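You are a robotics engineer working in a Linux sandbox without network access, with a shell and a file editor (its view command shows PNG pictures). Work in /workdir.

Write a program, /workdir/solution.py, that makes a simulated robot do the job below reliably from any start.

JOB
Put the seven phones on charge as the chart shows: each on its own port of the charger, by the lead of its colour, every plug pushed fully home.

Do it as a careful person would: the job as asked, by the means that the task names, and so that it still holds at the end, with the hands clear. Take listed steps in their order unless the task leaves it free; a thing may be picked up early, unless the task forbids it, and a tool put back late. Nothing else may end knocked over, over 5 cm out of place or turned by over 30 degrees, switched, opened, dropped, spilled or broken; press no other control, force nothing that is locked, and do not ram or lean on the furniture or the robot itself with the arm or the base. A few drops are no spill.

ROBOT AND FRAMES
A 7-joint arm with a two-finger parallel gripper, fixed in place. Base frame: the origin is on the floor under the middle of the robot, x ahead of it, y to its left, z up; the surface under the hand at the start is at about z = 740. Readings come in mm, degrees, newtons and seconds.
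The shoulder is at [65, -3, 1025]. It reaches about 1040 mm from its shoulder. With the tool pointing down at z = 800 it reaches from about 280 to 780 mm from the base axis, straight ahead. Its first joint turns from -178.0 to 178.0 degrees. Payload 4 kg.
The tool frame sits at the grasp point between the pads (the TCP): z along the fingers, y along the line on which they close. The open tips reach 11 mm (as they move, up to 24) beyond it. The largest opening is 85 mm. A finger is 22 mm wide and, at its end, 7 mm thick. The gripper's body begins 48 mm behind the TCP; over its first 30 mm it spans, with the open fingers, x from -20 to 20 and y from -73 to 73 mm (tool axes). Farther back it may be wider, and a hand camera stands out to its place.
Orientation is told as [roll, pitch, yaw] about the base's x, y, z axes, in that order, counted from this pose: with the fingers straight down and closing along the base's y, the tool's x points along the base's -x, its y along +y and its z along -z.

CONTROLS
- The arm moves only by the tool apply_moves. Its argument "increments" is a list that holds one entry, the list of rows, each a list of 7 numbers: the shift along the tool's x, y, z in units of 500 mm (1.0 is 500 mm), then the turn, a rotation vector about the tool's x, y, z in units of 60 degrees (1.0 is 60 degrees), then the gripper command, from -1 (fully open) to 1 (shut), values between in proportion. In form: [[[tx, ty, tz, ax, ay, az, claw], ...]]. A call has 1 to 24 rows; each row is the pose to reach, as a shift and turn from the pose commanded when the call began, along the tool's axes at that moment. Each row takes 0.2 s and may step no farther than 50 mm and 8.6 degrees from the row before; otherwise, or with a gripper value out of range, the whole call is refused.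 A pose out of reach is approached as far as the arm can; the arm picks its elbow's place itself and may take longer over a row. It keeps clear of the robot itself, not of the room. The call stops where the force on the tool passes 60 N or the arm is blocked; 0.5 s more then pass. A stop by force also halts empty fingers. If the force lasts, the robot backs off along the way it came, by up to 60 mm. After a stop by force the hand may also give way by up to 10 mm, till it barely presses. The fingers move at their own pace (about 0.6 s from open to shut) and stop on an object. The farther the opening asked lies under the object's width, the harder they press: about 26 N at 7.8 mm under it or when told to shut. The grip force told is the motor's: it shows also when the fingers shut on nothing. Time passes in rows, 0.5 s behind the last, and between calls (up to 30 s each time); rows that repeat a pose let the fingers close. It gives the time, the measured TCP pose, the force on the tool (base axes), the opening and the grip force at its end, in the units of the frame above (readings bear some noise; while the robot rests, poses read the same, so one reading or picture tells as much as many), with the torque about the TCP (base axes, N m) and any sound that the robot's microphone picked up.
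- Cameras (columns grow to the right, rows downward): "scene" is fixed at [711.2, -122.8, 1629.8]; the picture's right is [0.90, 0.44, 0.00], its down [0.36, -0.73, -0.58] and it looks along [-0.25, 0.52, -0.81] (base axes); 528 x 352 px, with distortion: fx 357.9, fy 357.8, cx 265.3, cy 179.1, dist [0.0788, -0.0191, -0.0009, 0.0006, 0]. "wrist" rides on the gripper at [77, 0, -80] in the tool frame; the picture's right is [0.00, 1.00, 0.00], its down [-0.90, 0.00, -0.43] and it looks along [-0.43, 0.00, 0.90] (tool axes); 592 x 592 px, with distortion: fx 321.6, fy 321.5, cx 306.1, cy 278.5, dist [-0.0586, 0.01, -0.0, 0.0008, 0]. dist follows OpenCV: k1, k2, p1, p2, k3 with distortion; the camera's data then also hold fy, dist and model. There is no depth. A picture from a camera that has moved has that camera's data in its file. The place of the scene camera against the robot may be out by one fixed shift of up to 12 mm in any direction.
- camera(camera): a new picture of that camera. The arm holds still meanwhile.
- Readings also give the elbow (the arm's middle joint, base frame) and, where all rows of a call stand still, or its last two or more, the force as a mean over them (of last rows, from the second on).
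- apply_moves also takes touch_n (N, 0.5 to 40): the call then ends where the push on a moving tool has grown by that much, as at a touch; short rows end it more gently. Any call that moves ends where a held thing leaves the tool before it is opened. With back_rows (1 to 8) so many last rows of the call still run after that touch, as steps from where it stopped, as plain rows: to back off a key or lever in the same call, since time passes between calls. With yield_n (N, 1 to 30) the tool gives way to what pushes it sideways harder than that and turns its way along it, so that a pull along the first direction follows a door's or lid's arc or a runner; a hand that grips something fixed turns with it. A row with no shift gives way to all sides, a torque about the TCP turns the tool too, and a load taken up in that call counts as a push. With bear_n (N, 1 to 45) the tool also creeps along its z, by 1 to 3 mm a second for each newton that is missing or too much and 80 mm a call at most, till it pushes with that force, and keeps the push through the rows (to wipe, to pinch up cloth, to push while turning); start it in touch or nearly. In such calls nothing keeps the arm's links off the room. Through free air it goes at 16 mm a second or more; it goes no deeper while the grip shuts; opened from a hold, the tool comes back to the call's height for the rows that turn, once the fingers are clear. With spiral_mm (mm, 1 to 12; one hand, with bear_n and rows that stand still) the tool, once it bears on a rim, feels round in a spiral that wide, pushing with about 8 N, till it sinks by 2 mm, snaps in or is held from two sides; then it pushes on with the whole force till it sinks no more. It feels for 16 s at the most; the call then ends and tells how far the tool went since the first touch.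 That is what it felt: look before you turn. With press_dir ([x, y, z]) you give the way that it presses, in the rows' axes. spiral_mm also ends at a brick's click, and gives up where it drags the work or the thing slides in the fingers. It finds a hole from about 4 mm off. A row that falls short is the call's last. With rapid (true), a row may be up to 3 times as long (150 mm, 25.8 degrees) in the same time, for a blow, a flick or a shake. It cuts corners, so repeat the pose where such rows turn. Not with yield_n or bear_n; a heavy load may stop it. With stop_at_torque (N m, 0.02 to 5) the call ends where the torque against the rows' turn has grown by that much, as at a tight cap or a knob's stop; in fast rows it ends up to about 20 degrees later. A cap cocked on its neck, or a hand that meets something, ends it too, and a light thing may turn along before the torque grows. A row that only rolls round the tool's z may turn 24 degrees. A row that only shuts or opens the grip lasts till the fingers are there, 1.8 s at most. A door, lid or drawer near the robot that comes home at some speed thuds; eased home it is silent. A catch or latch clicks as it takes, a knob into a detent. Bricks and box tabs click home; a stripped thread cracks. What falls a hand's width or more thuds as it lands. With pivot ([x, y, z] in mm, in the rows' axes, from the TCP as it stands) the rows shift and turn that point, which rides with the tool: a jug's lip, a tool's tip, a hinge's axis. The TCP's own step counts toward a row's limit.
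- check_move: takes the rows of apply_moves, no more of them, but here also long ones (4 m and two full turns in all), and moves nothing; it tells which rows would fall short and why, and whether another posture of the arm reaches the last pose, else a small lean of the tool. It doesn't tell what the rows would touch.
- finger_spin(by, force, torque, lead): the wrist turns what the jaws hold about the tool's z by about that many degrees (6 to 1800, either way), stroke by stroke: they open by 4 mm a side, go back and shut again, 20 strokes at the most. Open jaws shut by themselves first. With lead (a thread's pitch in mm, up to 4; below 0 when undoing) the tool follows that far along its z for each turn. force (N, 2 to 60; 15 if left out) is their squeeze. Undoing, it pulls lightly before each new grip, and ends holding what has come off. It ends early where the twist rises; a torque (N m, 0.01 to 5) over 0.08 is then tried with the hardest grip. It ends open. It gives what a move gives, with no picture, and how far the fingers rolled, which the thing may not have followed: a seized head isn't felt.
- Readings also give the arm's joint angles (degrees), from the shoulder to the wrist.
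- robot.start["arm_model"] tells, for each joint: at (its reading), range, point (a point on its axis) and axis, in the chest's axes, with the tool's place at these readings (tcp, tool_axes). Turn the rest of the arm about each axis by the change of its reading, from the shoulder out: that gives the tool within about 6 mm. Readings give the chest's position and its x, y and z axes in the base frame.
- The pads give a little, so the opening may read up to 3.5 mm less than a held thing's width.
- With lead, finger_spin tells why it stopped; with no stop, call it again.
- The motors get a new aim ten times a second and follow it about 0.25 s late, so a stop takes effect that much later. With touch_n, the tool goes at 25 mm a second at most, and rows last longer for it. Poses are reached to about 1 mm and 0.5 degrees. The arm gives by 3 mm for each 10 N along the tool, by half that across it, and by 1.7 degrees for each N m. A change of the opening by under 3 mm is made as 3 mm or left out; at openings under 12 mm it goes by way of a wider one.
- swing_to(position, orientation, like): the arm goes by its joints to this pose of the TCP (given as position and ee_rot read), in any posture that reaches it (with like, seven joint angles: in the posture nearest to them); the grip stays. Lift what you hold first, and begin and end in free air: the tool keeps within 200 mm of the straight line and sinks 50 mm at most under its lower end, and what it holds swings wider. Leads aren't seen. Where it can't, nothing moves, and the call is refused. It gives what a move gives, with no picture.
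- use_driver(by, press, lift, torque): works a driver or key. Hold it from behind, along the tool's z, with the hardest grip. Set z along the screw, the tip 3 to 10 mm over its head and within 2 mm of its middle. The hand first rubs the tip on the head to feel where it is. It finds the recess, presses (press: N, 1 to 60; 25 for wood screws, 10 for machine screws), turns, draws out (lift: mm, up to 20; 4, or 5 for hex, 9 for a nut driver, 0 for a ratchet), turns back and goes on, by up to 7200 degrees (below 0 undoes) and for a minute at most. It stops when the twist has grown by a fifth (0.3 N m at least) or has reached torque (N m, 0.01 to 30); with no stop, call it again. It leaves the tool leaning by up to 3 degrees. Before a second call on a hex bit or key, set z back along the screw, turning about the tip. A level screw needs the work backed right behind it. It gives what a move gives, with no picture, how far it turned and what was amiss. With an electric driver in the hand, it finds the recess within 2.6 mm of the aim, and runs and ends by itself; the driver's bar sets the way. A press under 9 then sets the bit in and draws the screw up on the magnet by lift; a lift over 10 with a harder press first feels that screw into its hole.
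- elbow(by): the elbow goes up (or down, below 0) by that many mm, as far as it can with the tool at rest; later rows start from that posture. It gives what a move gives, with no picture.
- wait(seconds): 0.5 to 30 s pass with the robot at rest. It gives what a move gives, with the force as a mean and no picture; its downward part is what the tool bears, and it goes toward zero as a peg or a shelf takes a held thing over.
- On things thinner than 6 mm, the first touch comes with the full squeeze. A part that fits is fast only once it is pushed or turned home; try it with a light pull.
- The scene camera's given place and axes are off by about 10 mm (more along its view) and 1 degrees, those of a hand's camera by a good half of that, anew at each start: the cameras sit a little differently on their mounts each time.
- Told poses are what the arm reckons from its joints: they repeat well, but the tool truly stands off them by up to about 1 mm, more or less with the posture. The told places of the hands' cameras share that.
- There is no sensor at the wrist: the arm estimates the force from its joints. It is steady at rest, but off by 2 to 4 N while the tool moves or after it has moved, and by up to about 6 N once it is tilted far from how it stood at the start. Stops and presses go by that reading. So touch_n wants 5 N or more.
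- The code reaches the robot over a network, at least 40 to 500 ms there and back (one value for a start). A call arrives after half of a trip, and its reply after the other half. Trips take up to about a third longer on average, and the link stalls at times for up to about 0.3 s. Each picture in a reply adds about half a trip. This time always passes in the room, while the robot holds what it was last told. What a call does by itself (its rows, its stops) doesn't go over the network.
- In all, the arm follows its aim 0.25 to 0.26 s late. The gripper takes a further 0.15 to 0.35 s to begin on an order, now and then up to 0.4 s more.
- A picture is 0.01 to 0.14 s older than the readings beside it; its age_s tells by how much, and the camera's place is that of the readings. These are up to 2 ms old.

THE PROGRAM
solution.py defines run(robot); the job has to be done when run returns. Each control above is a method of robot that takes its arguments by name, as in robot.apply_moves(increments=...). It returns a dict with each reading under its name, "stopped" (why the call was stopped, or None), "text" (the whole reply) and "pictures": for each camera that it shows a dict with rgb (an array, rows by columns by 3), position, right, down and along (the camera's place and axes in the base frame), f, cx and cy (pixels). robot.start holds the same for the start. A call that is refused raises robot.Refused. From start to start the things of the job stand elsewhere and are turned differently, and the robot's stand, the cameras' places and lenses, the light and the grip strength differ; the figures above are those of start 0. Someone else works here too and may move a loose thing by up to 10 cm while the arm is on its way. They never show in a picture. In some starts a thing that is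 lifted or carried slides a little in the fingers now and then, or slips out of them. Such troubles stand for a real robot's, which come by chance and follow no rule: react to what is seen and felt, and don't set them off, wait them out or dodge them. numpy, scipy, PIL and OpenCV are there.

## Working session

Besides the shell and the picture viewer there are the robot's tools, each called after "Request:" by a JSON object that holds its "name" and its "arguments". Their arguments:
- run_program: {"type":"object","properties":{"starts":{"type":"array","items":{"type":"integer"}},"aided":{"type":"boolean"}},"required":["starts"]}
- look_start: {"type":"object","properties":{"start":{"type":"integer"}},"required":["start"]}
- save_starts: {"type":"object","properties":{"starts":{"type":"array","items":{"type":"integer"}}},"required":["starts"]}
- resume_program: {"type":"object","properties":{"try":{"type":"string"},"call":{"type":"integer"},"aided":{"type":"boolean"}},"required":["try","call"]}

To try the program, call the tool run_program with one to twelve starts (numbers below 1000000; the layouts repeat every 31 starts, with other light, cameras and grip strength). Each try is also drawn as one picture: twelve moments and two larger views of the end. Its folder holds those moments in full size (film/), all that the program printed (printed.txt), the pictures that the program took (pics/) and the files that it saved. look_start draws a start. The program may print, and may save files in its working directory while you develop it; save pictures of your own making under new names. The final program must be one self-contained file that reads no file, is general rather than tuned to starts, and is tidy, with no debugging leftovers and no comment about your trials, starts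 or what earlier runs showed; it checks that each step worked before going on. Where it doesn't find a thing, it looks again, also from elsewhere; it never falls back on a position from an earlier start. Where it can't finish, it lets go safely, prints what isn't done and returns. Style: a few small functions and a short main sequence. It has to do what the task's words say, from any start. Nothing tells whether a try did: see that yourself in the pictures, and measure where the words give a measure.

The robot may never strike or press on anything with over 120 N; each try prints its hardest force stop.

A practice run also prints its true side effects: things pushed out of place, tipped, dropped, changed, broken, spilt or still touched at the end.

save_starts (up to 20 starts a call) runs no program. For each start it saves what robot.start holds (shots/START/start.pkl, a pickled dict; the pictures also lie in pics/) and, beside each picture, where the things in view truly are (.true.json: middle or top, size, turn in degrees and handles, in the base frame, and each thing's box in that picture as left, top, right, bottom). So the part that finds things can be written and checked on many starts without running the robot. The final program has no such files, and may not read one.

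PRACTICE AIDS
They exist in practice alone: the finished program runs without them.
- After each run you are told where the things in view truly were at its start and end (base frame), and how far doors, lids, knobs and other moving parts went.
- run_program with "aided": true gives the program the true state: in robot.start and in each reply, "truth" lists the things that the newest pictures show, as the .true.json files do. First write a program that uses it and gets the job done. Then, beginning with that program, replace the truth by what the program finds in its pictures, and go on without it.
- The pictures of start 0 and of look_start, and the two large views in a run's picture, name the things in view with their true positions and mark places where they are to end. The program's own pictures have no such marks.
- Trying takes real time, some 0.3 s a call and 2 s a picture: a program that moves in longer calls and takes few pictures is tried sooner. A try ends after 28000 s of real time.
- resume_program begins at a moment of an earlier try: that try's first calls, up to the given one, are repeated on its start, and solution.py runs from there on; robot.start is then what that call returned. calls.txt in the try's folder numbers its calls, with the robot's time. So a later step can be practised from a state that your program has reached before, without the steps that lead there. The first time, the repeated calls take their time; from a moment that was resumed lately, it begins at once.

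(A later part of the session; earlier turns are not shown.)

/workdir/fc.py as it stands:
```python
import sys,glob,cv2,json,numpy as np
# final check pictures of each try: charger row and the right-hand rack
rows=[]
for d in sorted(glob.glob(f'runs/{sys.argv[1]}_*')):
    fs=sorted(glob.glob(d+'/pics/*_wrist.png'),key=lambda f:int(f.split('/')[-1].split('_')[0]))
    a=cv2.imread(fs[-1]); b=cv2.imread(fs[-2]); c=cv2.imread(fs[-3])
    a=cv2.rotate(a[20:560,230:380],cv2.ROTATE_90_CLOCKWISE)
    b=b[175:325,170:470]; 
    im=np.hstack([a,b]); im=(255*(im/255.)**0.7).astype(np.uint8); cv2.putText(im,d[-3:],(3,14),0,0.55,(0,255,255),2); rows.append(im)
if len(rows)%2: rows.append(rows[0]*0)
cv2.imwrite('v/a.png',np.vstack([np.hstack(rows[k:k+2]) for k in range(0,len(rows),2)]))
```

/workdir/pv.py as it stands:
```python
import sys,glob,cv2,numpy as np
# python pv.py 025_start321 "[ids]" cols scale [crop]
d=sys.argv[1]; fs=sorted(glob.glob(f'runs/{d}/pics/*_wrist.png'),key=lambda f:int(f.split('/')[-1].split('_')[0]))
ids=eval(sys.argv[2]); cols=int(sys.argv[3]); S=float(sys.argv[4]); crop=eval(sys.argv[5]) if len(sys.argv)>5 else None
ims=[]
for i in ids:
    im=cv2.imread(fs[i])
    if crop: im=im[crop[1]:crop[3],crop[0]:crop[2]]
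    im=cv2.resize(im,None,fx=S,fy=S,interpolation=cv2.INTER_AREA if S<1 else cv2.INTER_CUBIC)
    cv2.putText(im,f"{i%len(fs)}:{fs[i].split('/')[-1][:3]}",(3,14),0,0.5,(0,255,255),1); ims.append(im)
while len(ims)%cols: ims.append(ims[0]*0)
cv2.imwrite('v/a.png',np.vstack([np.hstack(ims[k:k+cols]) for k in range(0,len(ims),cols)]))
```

Request:
{"name": "run_program", "arguments": {"starts": [458,459,460,461,462,463,464,465,466,467,468,469]}}

```text
start 458: the program ran to its end; ended at 980 s after 662 calls; force stops 0; side effects: none; picture: runs/042_start458/film.png
truly, at the start (base frame, mm): white phone lead middle [26.0, 736.0, 742.0]; wide white plug middle [127.0, 773.0, 744.0], turned -58.0 degrees; small white plug middle [103.0, 810.0, 744.0], turned -58.0 degrees; red phone lead middle [121.0, 502.0, 742.0]; wide red plug middle [184.0, 589.0, 744.0], turned -24.0 degrees; small red plug middle [143.0, 607.0, 744.0], turned -24.0 degrees; yellow phone lead middle [215.0, 499.0, 742.0]; wide yellow plug middle [289.0, 577.0, 744.0], turned -32.0 degrees; round yellow plug middle [253.0, 603.0, 744.0], turned -32.0 degrees; blue phone lead middle [281.0, 419.0, 742.0]; wide blue plug middle [347.0, 504.0, 744.0], turned -26.0 degrees; small blue plug middle [307.0, 523.0, 744.0], turned -26.0 degrees; orange phone lead middle [389.0, 322.0, 742.0]; wide orange plug middle [406.0, 428.0, 744.0], turned -21.0 degrees; small orange plug middle [447.0, 413.0, 744.0], turned -21.0 degrees; green phone lead middle [471.0, 218.0, 742.0]
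truly, at the end (base frame, mm): white phone lead middle [241.0, 633.0, 766.0]; wide white plug middle [398.0, 569.0, 777.0], turned -45.0 degrees; small white plug middle [179.0, 789.0, 777.0], turned -45.0 degrees; red phone lead middle [267.0, 580.0, 760.0]; wide red plug middle [417.0, 550.0, 777.0], turned -45.0 degrees; small red plug middle [237.0, 731.0, 777.0], turned -44.0 degrees; yellow phone lead middle [298.0, 535.0, 758.0]; wide yellow plug middle [436.0, 531.0, 777.0], turned -45.0 degrees; round yellow plug middle [297.0, 675.0, 777.0], turned -45.0 degrees; blue phone lead middle [335.0, 490.0, 758.0]; wide blue plug middle [455.0, 512.0, 777.0], turned -45.0 degrees; small blue plug middle [353.0, 615.0, 777.0], turned -45.0 degrees; orange phone lead middle [440.0, 383.0, 758.0]; wide orange plug middle [474.0, 493.0, 777.0], turned -45.0 degrees; small orange plug middle [558.0, 410.0, 777.0], turned -45.0 degrees; green phone lead middle [476.0, 354.0, 759.0]

start 459: the program ran to its end; ended at 1128 s after 767 calls; force stops 0; side effects: none; picture: runs/042_start459/film.png
truly, at the start (base frame, mm): white phone lead middle [-38.0, 677.0, 742.0]; wide white plug middle [59.0, 723.0, 744.0], turned -53.0 degrees; small white plug middle [32.0, 758.0, 744.0], turned -53.0 degrees; red phone lead middle [31.0, 618.0, 742.0]; wide red plug middle [136.0, 641.0, 744.0], turned -65.0 degrees; small red plug middle [118.0, 681.0, 744.0], turned -65.0 degrees; yellow phone lead middle [227.0, 502.0, 744.0]; wide yellow plug middle [289.0, 588.0, 744.0], turned -24.0 degrees; round yellow plug middle [251.0, 611.0, 744.0], turned -22.0 degrees; blue phone lead middle [243.0, 403.0, 743.0]; wide blue plug middle [348.0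, 435.0, 744.0], turned -63.0 degrees; small blue plug middle [323.0, 470.0, 745.0], turned -66.0 degrees; orange phone lead middle [362.0, 341.0, 742.0]; wide orange plug middle [409.0, 438.0, 744.0], turned -38.0 degrees; small orange plug middle [443.0, 411.0, 744.0], turned -38.0 degrees; green phone lead middle [439.0, 259.0, 742.0]
truly, at the end (base frame, mm): white phone lead middle [206.0, 668.0, 767.0]; wide white plug middle [363.0, 605.0, 777.0], turned -45.0 degrees; small white plug middle [143.0, 824.0, 777.0], turned -44.0 degrees; red phone lead middle [232.0, 616.0, 760.0]; wide red plug middle [382.0, 586.0, 777.0], turned -45.0 degrees; small red plug middle [202.0, 766.0, 777.0], turned -45.0 degrees; yellow phone lead middle [263.0, 570.0, 758.0]; wide yellow plug middle [401.0, 567.0, 777.0], turned -45.0 degrees; blue phone lead middle [300.0, 525.0, 758.0]; wide blue plug middle [420.0, 547.0, 777.0], turned -45.0 degrees; orange phone lead middle [405.0, 418.0, 758.0]; wide orange plug middle [439.0, 528.0, 777.0], turned -45.0 degrees; small orange plug middle [523.0, 445.0, 777.0], turned -45.0 degrees; green phone lead middle [450.0, 378.0, 759.0]; wide green plug middle [458.0, 509.0, 777.0], turned -45.0 degrees; round green plug middle [583.0, 390.0, 777.0], turned -45.0 degrees

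start 460: the program ran to its end; ended at 982 s after 670 calls; force stops 0; side effects: none; picture: runs/042_start460/film.png
truly, at the start (base frame, mm): white phone lead middle [55.0, 605.0, 742.0]; wide white plug middle [118.0, 692.0, 744.0], turned -24.0 degrees; small white plug middle [78.0, 710.0, 744.0], turned -24.0 degrees; red phone lead middle [106.0, 480.0, 742.0]; wide red plug middle [173.0, 565.0, 744.0], turned -26.0 degrees; small red plug middle [134.0, 584.0, 744.0], turned -26.0 degrees; yellow phone lead middle [160.0, 410.0, 742.0]; wide yellow plug middle [235.0, 487.0, 744.0], turned -32.0 degrees; round yellow plug middle [199.0, 514.0, 744.0], turned -32.0 degrees; blue phone lead middle [300.0, 377.0, 744.0]; wide blue plug middle [346.0, 483.0, 745.0], turned -14.0 degrees; small blue plug middle [306.0, 474.0, 744.0], turned -22.0 degrees; orange phone lead middle [322.0, 365.0, 743.0]; wide orange plug middle [408.0, 430.0, 744.0], turned -64.0 degrees; small orange plug middle [426.0, 389.0, 744.0], turned -61.0 degrees; green phone lead middle [353.0, 233.0, 743.0]
truly, at the end (base frame, mm): white phone lead middle [206.0, 598.0, 767.0]; wide white plug middle [363.0, 534.0, 777.0], turned -45.0 degrees; small white plug middle [143.0, 753.0, 777.0], turned -45.0 degrees; red phone lead middle [231.0, 546.0, 760.0]; wide red plug middle [382.0, 515.0, 777.0], turned -45.0 degrees; small red plug middle [201.0, 696.0, 777.0], turned -45.0 degrees; yellow phone lead middle [263.0, 499.0, 758.0]; wide yellow plug middle [401.0, 496.0, 777.0], turned -45.0 degrees; round yellow plug middle [262.0, 640.0, 777.0], turned -45.0 degrees; blue phone lead middle [300.0, 454.0, 758.0]; wide blue plug middle [420.0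, 477.0, 777.0], turned -45.0 degrees; small blue plug middle [317.0, 580.0, 777.0], turned -45.0 degrees; orange phone lead middle [405.0, 347.0, 758.0]; wide orange plug middle [439.0, 457.0, 777.0], turned -45.0 degrees; small orange plug middle [523.0, 374.0, 777.0], turned -45.0 degrees; green phone lead middle [450.0, 307.0, 759.0]

start 461: the program ran to its end; ended at 1000 s after 674 calls; force stops 0; side effects: none; picture: runs/042_start461/film.png
truly, at the start (base frame, mm): white phone lead middle [-9.0, 543.0, 742.0]; wide white plug middle [87.0, 592.0, 744.0], turned -51.0 degrees; small white plug middle [59.0, 626.0, 744.0], turned -51.0 degrees; red phone lead middle [78.0, 404.0, 742.0]; wide red plug middle [156.0, 479.0, 744.0], turned -34.0 degrees; small red plug middle [119.0, 503.0, 744.0], turned -34.0 degrees; yellow phone lead middle [232.0, 365.0, 742.0]; wide yellow plug middle [285.0, 458.0, 744.0], turned -17.0 degrees; round yellow plug middle [244.0, 475.0, 744.0], turned -17.0 degrees; blue phone lead middle [271.0, 259.0, 742.0]; wide blue plug middle [332.0, 352.0, 744.0], turned -29.0 degrees; small blue plug middle [296.0, 358.0, 744.0], turned -25.0 degrees; orange phone lead middle [331.0, 314.0, 746.0]; wide orange plug middle [417.0, 379.0, 744.0], turned -63.0 degrees; small orange plug middle [434.0, 339.0, 744.0], turned -66.0 degrees; green phone lead middle [332.0, 160.0, 742.0]
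truly, at the end (base frame, mm): white phone lead middle [206.0, 527.0, 767.0]; wide white plug middle [363.0, 463.0, 777.0], turned -45.0 degrees; small white plug middle [143.0, 683.0, 777.0], turned -45.0 degrees; red phone lead middle [232.0, 475.0, 760.0]; wide red plug middle [382.0, 444.0, 777.0], turned -45.0 degrees; small red plug middle [201.0, 625.0, 777.0], turned -45.0 degrees; yellow phone lead middle [263.0, 429.0, 758.0]; wide yellow plug middle [401.0, 425.0, 777.0], turned -45.0 degrees; round yellow plug middle [262.0, 569.0, 777.0], turned -45.0 degrees; blue phone lead middle [300.0, 384.0, 758.0]; wide blue plug middle [420.0, 406.0, 777.0], turned -45.0 degrees; small blue plug middle [317.0, 509.0, 777.0], turned -45.0 degrees; orange phone lead middle [403.0, 279.0, 759.0]; wide orange plug middle [439.0, 387.0, 777.0], turned -45.0 degrees; small orange plug middle [522.0, 304.0, 777.0], turned -45.0 degrees; green phone lead middle [450.0, 236.0, 759.0]

start 462: the program ran to its end; ended at 1267 s after 674 calls; force stops 0; side effects: none; picture: runs/042_start462/film.png
truly, at the start (base frame, mm): white phone lead middle [41.0, 579.0, 742.0]; wide white plug middle [134.0, 633.0, 744.0], turned -48.0 degrees; small white plug middle [105.0, 665.0, 744.0], turned -48.0 degrees; red phone lead middle [134.0, 573.0, 742.0]; wide red plug middle [227.0, 619.0, 744.0], turned -60.0 degrees; small red plug middle [204.0, 657.0, 744.0], turned -60.0 degrees; yellow phone lead middle [236.0, 433.0, 742.0]; wide yellow plug middle [328.0, 489.0, 744.0], turned -47.0 degrees; round yellow plug middle [301.0, 523.0, 744.0], turned -47.0 degrees; blue phone lead middle [321.0, 365.0, 742.0]; wide blue plug middle [424.0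, 395.0, 744.0], turned -62.0 degrees; small blue plug middle [403.0, 434.0, 744.0], turned -62.0 degrees; orange phone lead middle [467.0, 241.0, 742.0]; wide orange plug middle [473.0, 343.0, 744.0], turned -19.0 degrees; small orange plug middle [520.0, 340.0, 744.0], turned -18.0 degrees; green phone lead middle [488.0, 226.0, 744.0]
truly, at the end (base frame, mm): white phone lead middle [277.0, 598.0, 767.0]; wide white plug middle [433.0, 534.0, 777.0], turned -45.0 degrees; small white plug middle [214.0, 754.0, 777.0], turned -45.0 degrees; red phone lead middle [304.0, 544.0, 760.0]; wide red plug middle [452.0, 515.0, 777.0], turned -45.0 degrees; small red plug middle [272.0, 695.0, 777.0], turned -45.0 degrees; yellow phone lead middle [334.0, 499.0, 758.0]; wide yellow plug middle [472.0, 496.0, 777.0], turned -45.0 degrees; round yellow plug middle [333.0, 640.0, 777.0], turned -45.0 degrees; blue phone lead middle [370.0, 455.0, 757.0]; wide blue plug middle [491.0, 477.0, 777.0], turned -45.0 degrees; small blue plug middle [388.0, 579.0, 777.0], turned -45.0 degrees; orange phone lead middle [476.0, 347.0, 758.0]; wide orange plug middle [510.0, 458.0, 777.0], turned -45.0 degrees; small orange plug middle [593.0, 374.0, 777.0], turned -45.0 degrees; green phone lead middle [521.0, 307.0, 759.0]

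start 463: the program ran to its end; ended at 1351 s after 870 calls; force stops 0; side effects: none; picture: runs/042_start463/film.png
truly, at the start (base frame, mm): white phone lead middle [-20.0, 623.0, 742.0]; wide white plug middle [63.0, 691.0, 744.0], turned -39.0 degrees; small white plug middle [29.0, 719.0, 744.0], turned -39.0 degrees; red phone lead middle [82.0, 504.0, 743.0]; wide red plug middle [131.0, 599.0, 745.0], turned -18.0 degrees; small red plug middle [88.0, 612.0, 744.0], turned -15.0 degrees; yellow phone lead middle [158.0, 501.0, 743.0]; wide yellow plug middle [243.0, 568.0, 744.0], turned -39.0 degrees; round yellow plug middle [211.0, 598.0, 744.0], turned -39.0 degrees; blue phone lead middle [190.0, 400.0, 742.0]; wide blue plug middle [265.0, 477.0, 744.0], turned -32.0 degrees; small blue plug middle [227.0, 500.0, 744.0], turned -32.0 degrees; orange phone lead middle [324.0, 294.0, 743.0]; wide orange plug middle [329.0, 402.0, 744.0], turned -14.0 degrees; small orange plug middle [370.0, 389.0, 744.0], turned -17.0 degrees; green phone lead middle [342.0, 219.0, 743.0]
truly, at the end (base frame, mm): white phone lead middle [171.0, 633.0, 767.0]; wide white plug middle [327.0, 569.0, 777.0], turned -45.0 degrees; small white plug middle [108.0, 788.0, 777.0], turned -45.0 degrees; red phone lead middle [196.0, 581.0, 760.0]; wide red plug middle [346.0, 550.0, 777.0], turned -45.0 degrees; small red plug middle [166.0, 731.0, 777.0], turned -45.0 degrees; yellow phone lead middle [227.0, 535.0, 758.0]; wide yellow plug middle [365.0, 531.0, 777.0], turned -45.0 degrees; round yellow plug middle [227.0, 676.0, 777.0], turned -45.0 degrees; blue phone lead middle [265.0, 490.0, 758.0]; wide blue plug middle [384.0,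 512.0, 777.0], turned -45.0 degrees; small blue plug middle [282.0, 615.0, 777.0], turned -45.0 degrees; orange phone lead middle [370.0, 382.0, 758.0]; wide orange plug middle [404.0, 493.0, 777.0], turned -45.0 degrees; small orange plug middle [487.0, 410.0, 777.0], turned -45.0 degrees; green phone lead middle [415.0, 342.0, 758.0]

start 464: the program ran to its end; ended at 1054 s after 674 calls; force stops 0; side effects: none; picture: runs/042_start464/film.png
truly, at the start (base frame, mm): white phone lead middle [15.0, 614.0, 743.0]; wide white plug middle [102.0, 669.0, 745.0], turned -44.0 degrees; red phone lead middle [87.0, 580.0, 742.0]; wide red plug middle [197.0, 584.0, 744.0], turned -77.0 degrees; small red plug middle [182.0, 625.0, 744.0], turned -76.0 degrees; yellow phone lead middle [199.0, 350.0, 743.0]; wide yellow plug middle [295.0, 402.0, 745.0], turned -53.0 degrees; round yellow plug middle [269.0, 434.0, 744.0], turned -47.0 degrees; blue phone lead middle [285.0, 348.0, 742.0]; wide blue plug middle [388.0, 380.0, 744.0], turned -60.0 degrees; small blue plug middle [366.0, 418.0, 744.0], turned -60.0 degrees; orange phone lead middle [381.0, 280.0, 742.0]; wide orange plug middle [452.0, 362.0, 744.0], turned -52.0 degrees; small orange plug middle [477.0, 326.0, 744.0], turned -54.0 degrees; green phone lead middle [391.0, 187.0, 742.0]; wide green plug middle [468.0, 248.0, 744.0], turned -65.0 degrees
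truly, at the end (base frame, mm): white phone lead middle [242.0, 562.0, 767.0]; wide white plug middle [398.0, 498.0, 777.0], turned -45.0 degrees; small white plug middle [179.0, 718.0, 777.0], turned -45.0 degrees; red phone lead middle [267.0, 510.0, 760.0]; wide red plug middle [417.0, 479.0, 777.0], turned -45.0 degrees; small red plug middle [237.0, 660.0, 777.0], turned -45.0 degrees; yellow phone lead middle [298.0, 464.0, 758.0]; wide yellow plug middle [436.0, 460.0, 777.0], turned -45.0 degrees; round yellow plug middle [297.0, 605.0, 777.0], turned -45.0 degrees; blue phone lead middle [336.0, 419.0, 758.0]; wide blue plug middle [455.0, 441.0, 777.0], turned -45.0 degrees; orange phone lead middle [441.0, 311.0, 758.0]; wide orange plug middle [474.0, 422.0, 777.0], turned -45.0 degrees; small orange plug middle [558.0, 339.0, 777.0], turned -45.0 degrees; green phone lead middle [486.0, 271.0, 759.0]; wide green plug middle [494.0, 403.0, 777.0], turned -45.0 degrees

start 465: the program ran to its end; ended at 1042 s after 648 calls; force stops 0; side effects: none; picture: runs/042_start465/film.png
truly, at the start (base frame, mm): white phone lead middle [73.0, 573.0, 742.0]; wide white plug middle [179.0, 594.0, 744.0], turned -67.0 degrees; small white plug middle [161.0, 634.0, 744.0], turned -67.0 degrees; red phone lead middle [186.0, 542.0, 742.0]; wide red plug middle [293.0, 548.0, 744.0], turned -75.0 degrees; small red plug middle [281.0, 590.0, 744.0], turned -75.0 degrees; yellow phone lead middle [324.0, 431.0, 742.0]; wide yellow plug middle [396.0, 514.0, 744.0], turned -32.0 degrees; round yellow plug middle [358.0, 534.0, 744.0], turned -30.0 degrees; blue phone lead middle [369.0, 388.0, 744.0]; wide blue plug middle [473.0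, 416.0, 744.0], turned -64.0 degrees; small blue plug middle [452.0, 456.0, 744.0], turned -65.0 degrees; orange phone lead middle [450.0, 320.0, 742.0]; wide orange plug middle [539.0, 381.0, 744.0], turned -67.0 degrees; small orange plug middle [555.0, 340.0, 744.0], turned -67.0 degrees; green phone lead middle [508.0, 182.0, 743.0]
truly, at the end (base frame, mm): white phone lead middle [315.0, 564.0, 785.0]; wide white plug middle [469.0, 499.0, 777.0], turned -45.0 degrees; small white plug middle [249.0, 718.0, 777.0], turned -45.0 degrees; red phone lead middle [338.0, 510.0, 760.0]; wide red plug middle [488.0, 480.0, 777.0], turned -45.0 degrees; small red plug middle [307.0, 660.0, 777.0], turned -45.0 degrees; yellow phone lead middle [368.0, 464.0, 758.0]; wide yellow plug middle [507.0, 461.0, 777.0], turned -45.0 degrees; round yellow plug middle [368.0, 605.0, 777.0], turned -45.0 degrees; blue phone lead middle [406.0, 419.0, 758.0]; wide blue plug middle [526.0, 441.0, 777.0], turned -45.0 degrees; small blue plug middle [424.0, 544.0, 777.0], turned -45.0 degrees; orange phone lead middle [511.0, 311.0, 758.0]; wide orange plug middle [545.0, 422.0, 777.0], turned -45.0 degrees; green phone lead middle [557.0, 271.0, 759.0]; wide green plug middle [564.0, 403.0, 777.0], turned -45.0 degrees

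start 466: the program ran to its end; ended at 1253 s after 850 calls; force stops 0; side effects: none; picture: runs/042_start466/film.png
truly, at the start (base frame, mm): white phone lead middle [36.0, 549.0, 743.0]; wide white plug middle [107.0, 630.0, 745.0], turned -35.0 degrees; small white plug middle [69.0, 651.0, 744.0], turned -31.0 degrees; red phone lead middle [67.0, 543.0, 743.0]; wide red plug middle [173.0, 561.0, 744.0], turned -66.0 degrees; small red plug middle [156.0, 602.0, 744.0], turned -68.0 degrees; yellow phone lead middle [134.0, 368.0, 742.0]; wide yellow plug middle [242.0, 372.0, 744.0], turned -76.0 degrees; round yellow plug middle [235.0, 416.0, 744.0], turned -77.0 degrees; blue phone lead middle [225.0, 374.0, 743.0]; wide blue plug middle [329.0, 400.0, 744.0], turned -64.0 degrees; small blue plug middle [310.0, 439.0, 744.0], turned -63.0 degrees; orange phone lead middle [327.0, 230.0, 742.0]; wide orange plug middle [407.0, 302.0, 744.0], turned -60.0 degrees; small orange plug middle [428.0, 264.0, 744.0], turned -60.0 degrees; green phone lead middle [345.0, 135.0, 742.0]
truly, at the end (base frame, mm): white phone lead middle [206.0, 526.0, 767.0]; wide white plug middle [363.0, 463.0, 777.0], turned -45.0 degrees; small white plug middle [144.0, 682.0, 777.0], turned -45.0 degrees; red phone lead middle [232.0, 474.0, 760.0]; wide red plug middle [382.0, 444.0, 777.0], turned -45.0 degrees; small red plug middle [202.0, 625.0, 777.0], turned -45.0 degrees; yellow phone lead middle [263.0, 429.0, 758.0]; wide yellow plug middle [401.0, 425.0, 777.0], turned -45.0 degrees; round yellow plug middle [262.0, 569.0, 777.0], turned -45.0 degrees; blue phone lead middle [301.0, 383.0, 758.0]; wide blue plug middle [420.0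, 406.0, 777.0], turned -45.0 degrees; small blue plug middle [318.0, 509.0, 777.0], turned -45.0 degrees; orange phone lead middle [405.0, 276.0, 758.0]; wide orange plug middle [439.0, 387.0, 777.0], turned -45.0 degrees; small orange plug middle [523.0, 303.0, 777.0], turned -45.0 degrees; green phone lead middle [450.0, 236.0, 759.0]

start 467: the program ran to its end; ended at 1137 s after 749 calls; force stops 0; side effects: none; picture: runs/042_start467/film.png
truly, at the start (base frame, mm): white phone lead middle [-62.0, 768.0, 742.0]; wide white plug middle [45.0, 781.0, 744.0], turned -71.0 degrees; small white plug middle [30.0, 823.0, 744.0], turned -71.0 degrees; red phone lead middle [103.0, 575.0, 743.0]; wide red plug middle [194.0, 626.0, 744.0], turned -49.0 degrees; small red plug middle [170.0, 661.0, 744.0], turned -49.0 degrees; yellow phone lead middle [137.0, 522.0, 743.0]; wide yellow plug middle [242.0, 551.0, 744.0], turned -64.0 degrees; round yellow plug middle [224.0, 588.0, 744.0], turned -61.0 degrees; blue phone lead middle [262.0, 479.0, 742.0]; wide blue plug middle [369.0, 477.0, 744.0], turned -79.0 degrees; small blue plug middle [361.0, 520.0, 744.0], turned -79.0 degrees; orange phone lead middle [263.0, 318.0, 742.0]; wide orange plug middle [343.0, 391.0, 744.0], turned -59.0 degrees; small orange plug middle [365.0, 353.0, 744.0], turned -59.0 degrees; green phone lead middle [423.0, 266.0, 742.0]
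truly, at the end (base frame, mm): white phone lead middle [171.0, 633.0, 767.0]; wide white plug middle [327.0, 569.0, 777.0], turned -45.0 degrees; small white plug middle [108.0, 789.0, 777.0], turned -45.0 degrees; red phone lead middle [196.0, 581.0, 760.0]; wide red plug middle [346.0, 550.0, 777.0], turned -45.0 degrees; small red plug middle [166.0, 731.0, 777.0], turned -45.0 degrees; yellow phone lead middle [228.0, 535.0, 758.0]; wide yellow plug middle [366.0, 531.0, 777.0], turned -45.0 degrees; round yellow plug middle [227.0, 675.0, 777.0], turned -45.0 degrees; blue phone lead middle [265.0, 489.0, 758.0]; wide blue plug middle [385.0, 512.0, 777.0], turned -45.0 degrees; small blue plug middle [282.0, 615.0, 777.0], turned -45.0 degrees; orange phone lead middle [370.0, 382.0, 758.0]; wide orange plug middle [404.0, 493.0, 777.0], turned -45.0 degrees; small orange plug middle [487.0, 410.0, 777.0], turned -45.0 degrees; green phone lead middle [415.0, 342.0, 759.0]

start 468: the program ran to its end; ended at 1008 s after 679 calls; force stops 0; side effects: none; picture: runs/042_start468/film.png
truly, at the start (base frame, mm): white phone lead middle [75.0, 572.0, 742.0]; wide white plug middle [177.0, 608.0, 744.0], turned -59.0 degrees; small white plug middle [154.0, 645.0, 744.0], turned -59.0 degrees; red phone lead middle [225.0, 445.0, 742.0]; wide red plug middle [274.0, 540.0, 744.0], turned -15.0 degrees; small red plug middle [231.0, 552.0, 744.0], turned -15.0 degrees; yellow phone lead middle [299.0, 375.0, 742.0]; wide yellow plug middle [346.0, 472.0, 744.0], turned -14.0 degrees; round yellow plug middle [304.0, 486.0, 744.0], turned -14.0 degrees; blue phone lead middle [365.0, 294.0, 742.0]; wide blue plug middle [425.0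, 383.0, 744.0], turned -23.0 degrees; small blue plug middle [385.0, 400.0, 744.0], turned -22.0 degrees; orange phone lead middle [331.0, 251.0, 744.0]; wide orange plug middle [424.0, 304.0, 745.0], turned -77.0 degrees; small orange plug middle [442.0, 253.0, 745.0], turned -78.0 degrees; green phone lead middle [512.0, 154.0, 742.0]
truly, at the end (base frame, mm): white phone lead middle [277.0, 527.0, 767.0]; wide white plug middle [433.0, 463.0, 777.0], turned -45.0 degrees; small white plug middle [214.0, 683.0, 777.0], turned -45.0 degrees; red phone lead middle [302.0, 475.0, 760.0]; wide red plug middle [453.0, 444.0, 777.0], turned -45.0 degrees; small red plug middle [272.0, 625.0, 777.0], turned -45.0 degrees; yellow phone lead middle [333.0, 429.0, 758.0]; wide yellow plug middle [472.0, 425.0, 777.0], turned -45.0 degrees; round yellow plug middle [332.0, 570.0, 777.0], turned -45.0 degrees; blue phone lead middle [371.0, 384.0, 758.0]; wide blue plug middle [491.0, 406.0, 777.0], turned -45.0 degrees; small blue plug middle [388.0, 509.0, 777.0], turned -45.0 degrees; orange phone lead middle [475.0, 277.0, 758.0]; wide orange plug middle [510.0, 387.0, 777.0], turned -45.0 degrees; small orange plug middle [594.0, 304.0, 777.0], turned -45.0 degrees; green phone lead middle [514.0, 244.0, 759.0]

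start 469: the program ran to its end; ended at 1311 s after 728 calls; force stops 0; side effects: none; picture: runs/042_start469/film.png
truly, at the start (base frame, mm): white phone lead middle [12.0, 474.0, 742.0]; wide white plug middle [114.0, 507.0, 744.0], turned -61.0 degrees; small white plug middle [93.0, 545.0, 744.0], turned -61.0 degrees; red phone lead middle [151.0, 449.0, 742.0]; wide red plug middle [236.0, 515.0, 744.0], turned -41.0 degrees; small red plug middle [202.0, 543.0, 744.0], turned -41.0 degrees; yellow phone lead middle [235.0, 332.0, 743.0]; wide yellow plug middle [292.0, 417.0, 744.0], turned -18.0 degrees; round yellow plug middle [255.0, 445.0, 744.0], turned -22.0 degrees; blue phone lead middle [278.0, 265.0, 743.0]; wide blue plug middle [348.0, 355.0, 744.0], turned -30.0 degrees; small blue plug middle [310.0, 358.0, 745.0], turned -29.0 degrees; orange phone lead middle [420.0, 208.0, 742.0]; wide orange plug middle [423.0, 316.0, 744.0], turned -14.0 degrees; small orange plug middle [466.0, 305.0, 744.0], turned -14.0 degrees; green phone lead middle [473.0, 80.0, 742.0]
truly, at the end (base frame, mm): white phone lead middle [247.0, 492.0, 787.0]; wide white plug middle [398.0, 428.0, 777.0], turned -45.0 degrees; small white plug middle [179.0, 647.0, 777.0], turned -45.0 degrees; red phone lead middle [267.0, 439.0, 761.0]; wide red plug middle [417.0, 409.0, 777.0], turned -45.0 degrees; small red plug middle [237.0, 589.0, 777.0], turned -45.0 degrees; yellow phone lead middle [298.0, 393.0, 758.0]; wide yellow plug middle [436.0, 390.0, 777.0], turned -45.0 degrees; round yellow plug middle [298.0, 534.0, 777.0], turned -45.0 degrees; blue phone lead middle [336.0, 348.0, 758.0]; wide blue plug middle [455.0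, 371.0, 777.0], turned -45.0 degrees; small blue plug middle [353.0, 473.0, 777.0], turned -45.0 degrees; orange phone lead middle [441.0, 241.0, 758.0]; wide orange plug middle [475.0, 351.0, 777.0], turned -45.0 degrees; small orange plug middle [558.0, 268.0, 777.0], turned -45.0 degrees; green phone lead middle [486.0, 200.0, 759.0]
```

```bash
cd /workdir; cat runs/042_*/printed.txt | wc -c; cmp solution.py final_v11.py && cmp solution.py runs/042_start469/solution.py && echo same file; python fc.py 042 && cp v/a.png v/c.png && python - <<'EOF'
import glob,cv2,numpy as np
tiles=[]
for s in (459,464,465,469):
    fs=sorted(glob.glob(f'runs/042_start{s}/pics/*_wrist.png'),key=lambda f:int(f.split('/')[-1].split('_')[0]))
    im=cv2.imread(fs[-4])[40:380]; im=cv2.resize(im,None,fx=0.75,fy=0.75,interpolation=cv2.INTER_AREA)
    cv2.putText(im,str(s),(3,16),0,0.6,(0,255,255),2); tiles.append(im)
cv2.imwrite('v/b.png',np.hstack(tiles))
EOF
```

```text
0
same file
```

View /workdir/v/c.png

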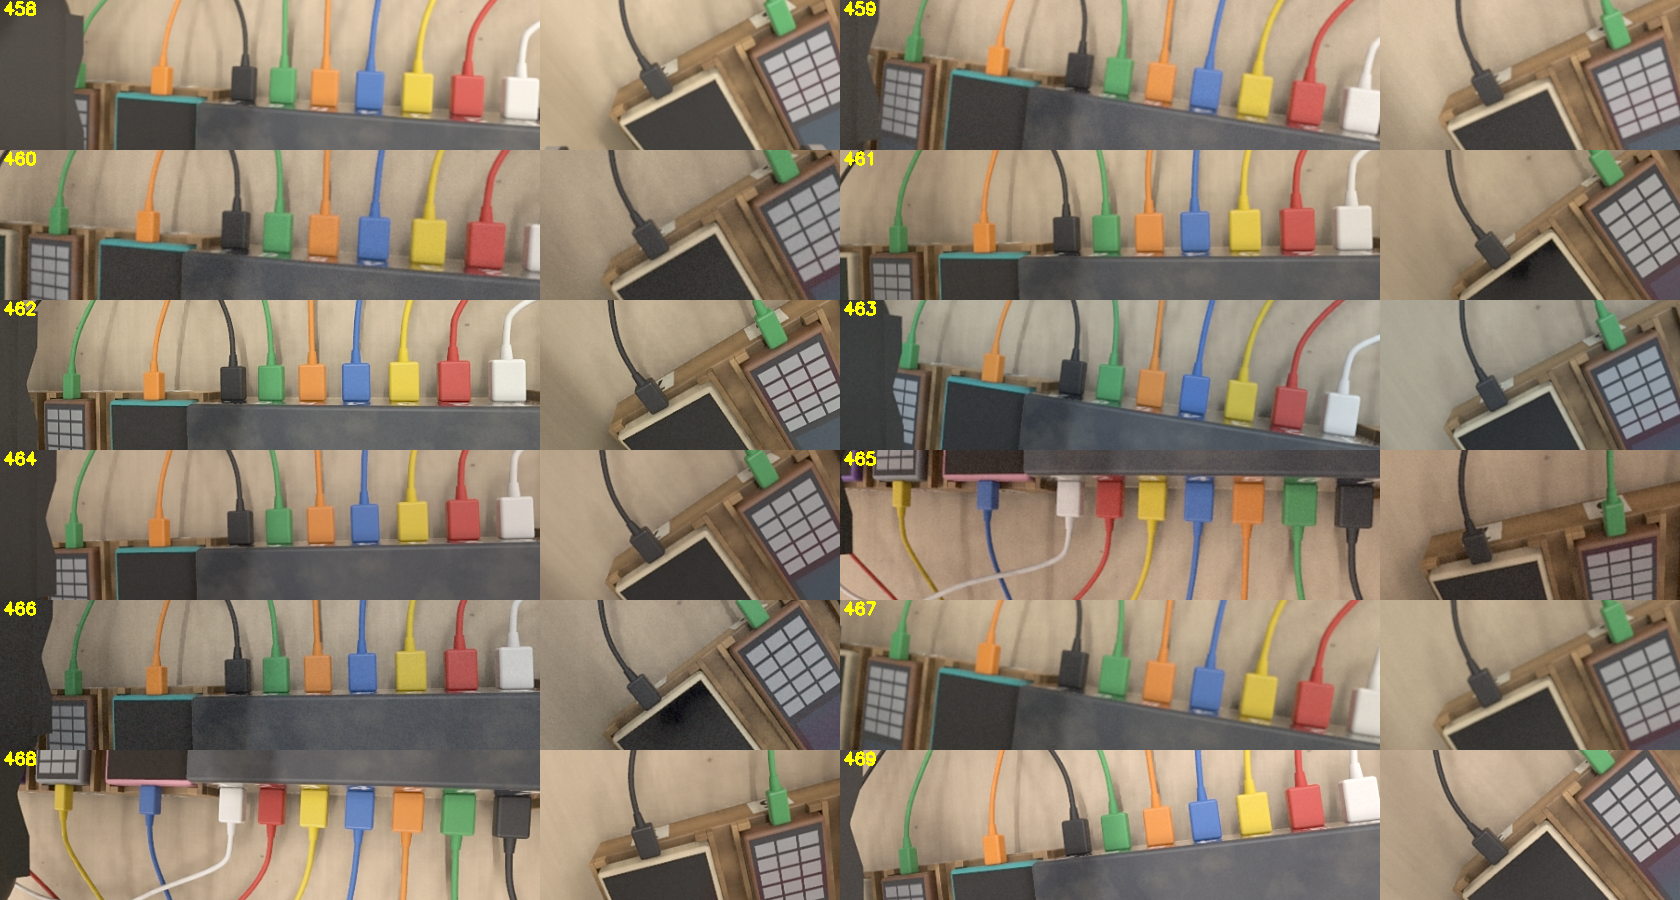

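View /workdir/v/b.png

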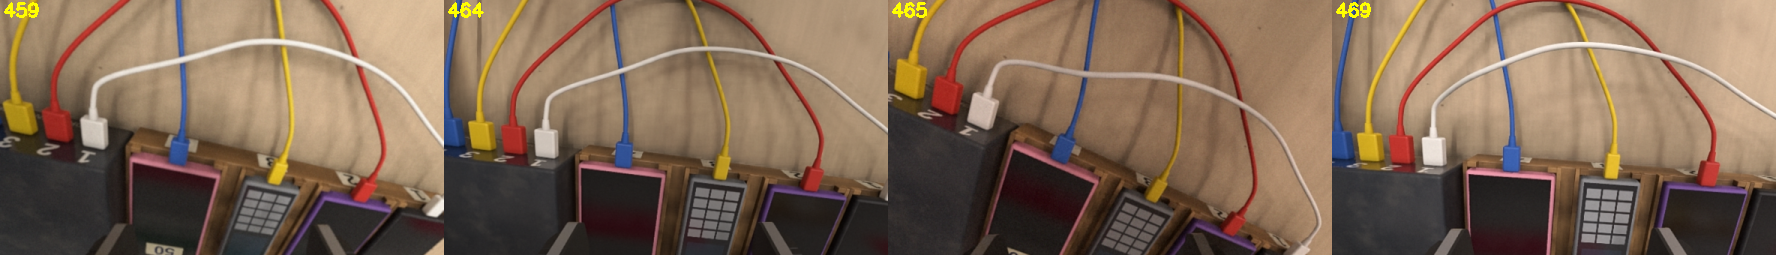

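```bash
cd /workdir && cmp solution.py final_v11.py && echo same && python -m py_compile solution.py && wc -l solution.py && grep -nE "open\(|truth|imwrite|pickle|np\.load|np\.save" solution.py; python pv.py 042_start465 "[-3]" 1 1; ls -la v/a.png; sed -n 1,70p solution.py
```

```text
same
1094 solution.py
-rw-r--r-- 1 agent agent 537096 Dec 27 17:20 v/a.png
"""Puts seven phones on charge: the phone in bay k goes to port k by the chart's k-th colour.

The station is the charger with its racks. Its frame has the origin on the table under the middle port,
x into the charger and y to the left. Lengths are in mm, angles in degrees.
"""
import itertools
from collections import namedtuple

import cv2
import numpy as np
from scipy.sparse import diags
from scipy.sparse.csgraph import dijkstra
from scipy.spatial.transform import Rotation

TABLE = 740.0
BAY_Y = [391, 309, 227, 145, -145, -227, -309]
PORT_Y = [81, 54, 27, 0, -27, -54, -81]
PORT_Z = 38.0
COLOURS = ["white", "red", "yellow", "blue", "orange", "green", "black"]
PHONE_KIND = dict(zip(COLOURS, ["small", "small", "round", "small", "small", "round", "small"]))
# Body length, body width and length of the metal tip.
KINDS = {"wide": (22, 16, 10), "small": (20, 13.5, 8), "round": (21, 11, 14), "cable": (20, 10, 0)}
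TINTS = {"red": (0.7, -0.37, -0.33), "orange": (0.54, -0.03, -0.51), "yellow": (0.33, 0.28, -0.61),
         "green": (-0.38, 0.41, -0.03), "blue": (-0.56, -0.2, 0.76)}
SHOULDER = np.array([60.0, 0.0, 1025.0])
DOWN = np.diag([-1.0, 1.0, -1.0])
CAMERA_AT = np.array([76.6, 0.0, -80.4])
CAMERA_AXES = Rotation.from_euler("xyz", [-25.5, 0, 90], degrees=True).as_matrix()
UP = np.array([0.0, 0.0, 1.0])
FINGER_TIP = 24.0

End = namedtuple("End", "colour kind")
Plug = namedtuple("Plug", "end at yaw pitch score wideness")
Grip = namedtuple("Grip", "at angles opening plug")
Job = namedtuple("Job", "arm station lying seated")
ENDS = [End(colour, kind) for colour in COLOURS for kind in (PHONE_KIND[colour], "wide")]
# Plugs of different leads whose lanes lie side by side.
NEIGHBOURS = [(ENDS[outer], ENDS[inner]) for outer, inner in ((7, 9), (5, 6), (3, 4), (1, 2), (11, 8), (13, 10))]


# Geometry, pictures and moves

def turn(yaw, pitch=0.0, roll=0.0):
    return Rotation.from_euler("ZYX", [yaw, pitch, roll], degrees=True).as_matrix()


def wrap(angle):
    return (angle + 180) % 360 - 180


def bearing(point):
    """The direction of a point as seen from the shoulder."""
    return np.degrees(np.arctan2(point[1] - SHOULDER[1], point[0] - SHOULDER[0]))


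def lattice(centre, span, step):
    """All points within the spans round a centre, a step apart."""
    axes = [c + np.arange(-a, a + 1e-6, b) for c, a, b in zip(centre, span, step)]
    return np.stack(np.meshgrid(*axes), -1).reshape(-1, len(axes))


class View:
    """A picture with the place and lens of its camera, and the hand's position as the arm read it then."""

    def __init__(self, picture, mount=np.zeros(6), reading=None):
        self.rgb, self.reading = picture["rgb"], reading
        self.lens = np.array([[picture["f"], 0, picture["cx"]], [0, picture["fy"], picture["cy"]], [0, 0, 1]])
        self.dist = np.array(picture["dist"], float)
        self.hand_axes = np.array([picture[k] for k in ("right", "down", "along")], float).T @ CAMERA_AXES.T
        self.hand = picture["position"] - self.hand_axes @ CAMERA_AT
```

View /workdir/v/a.png

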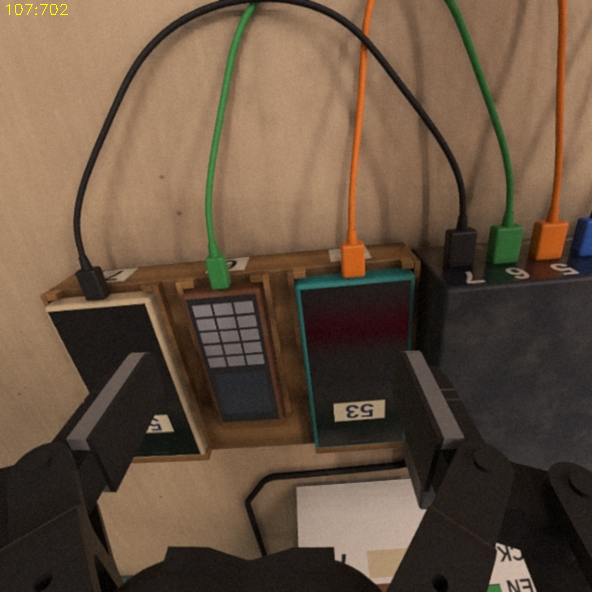

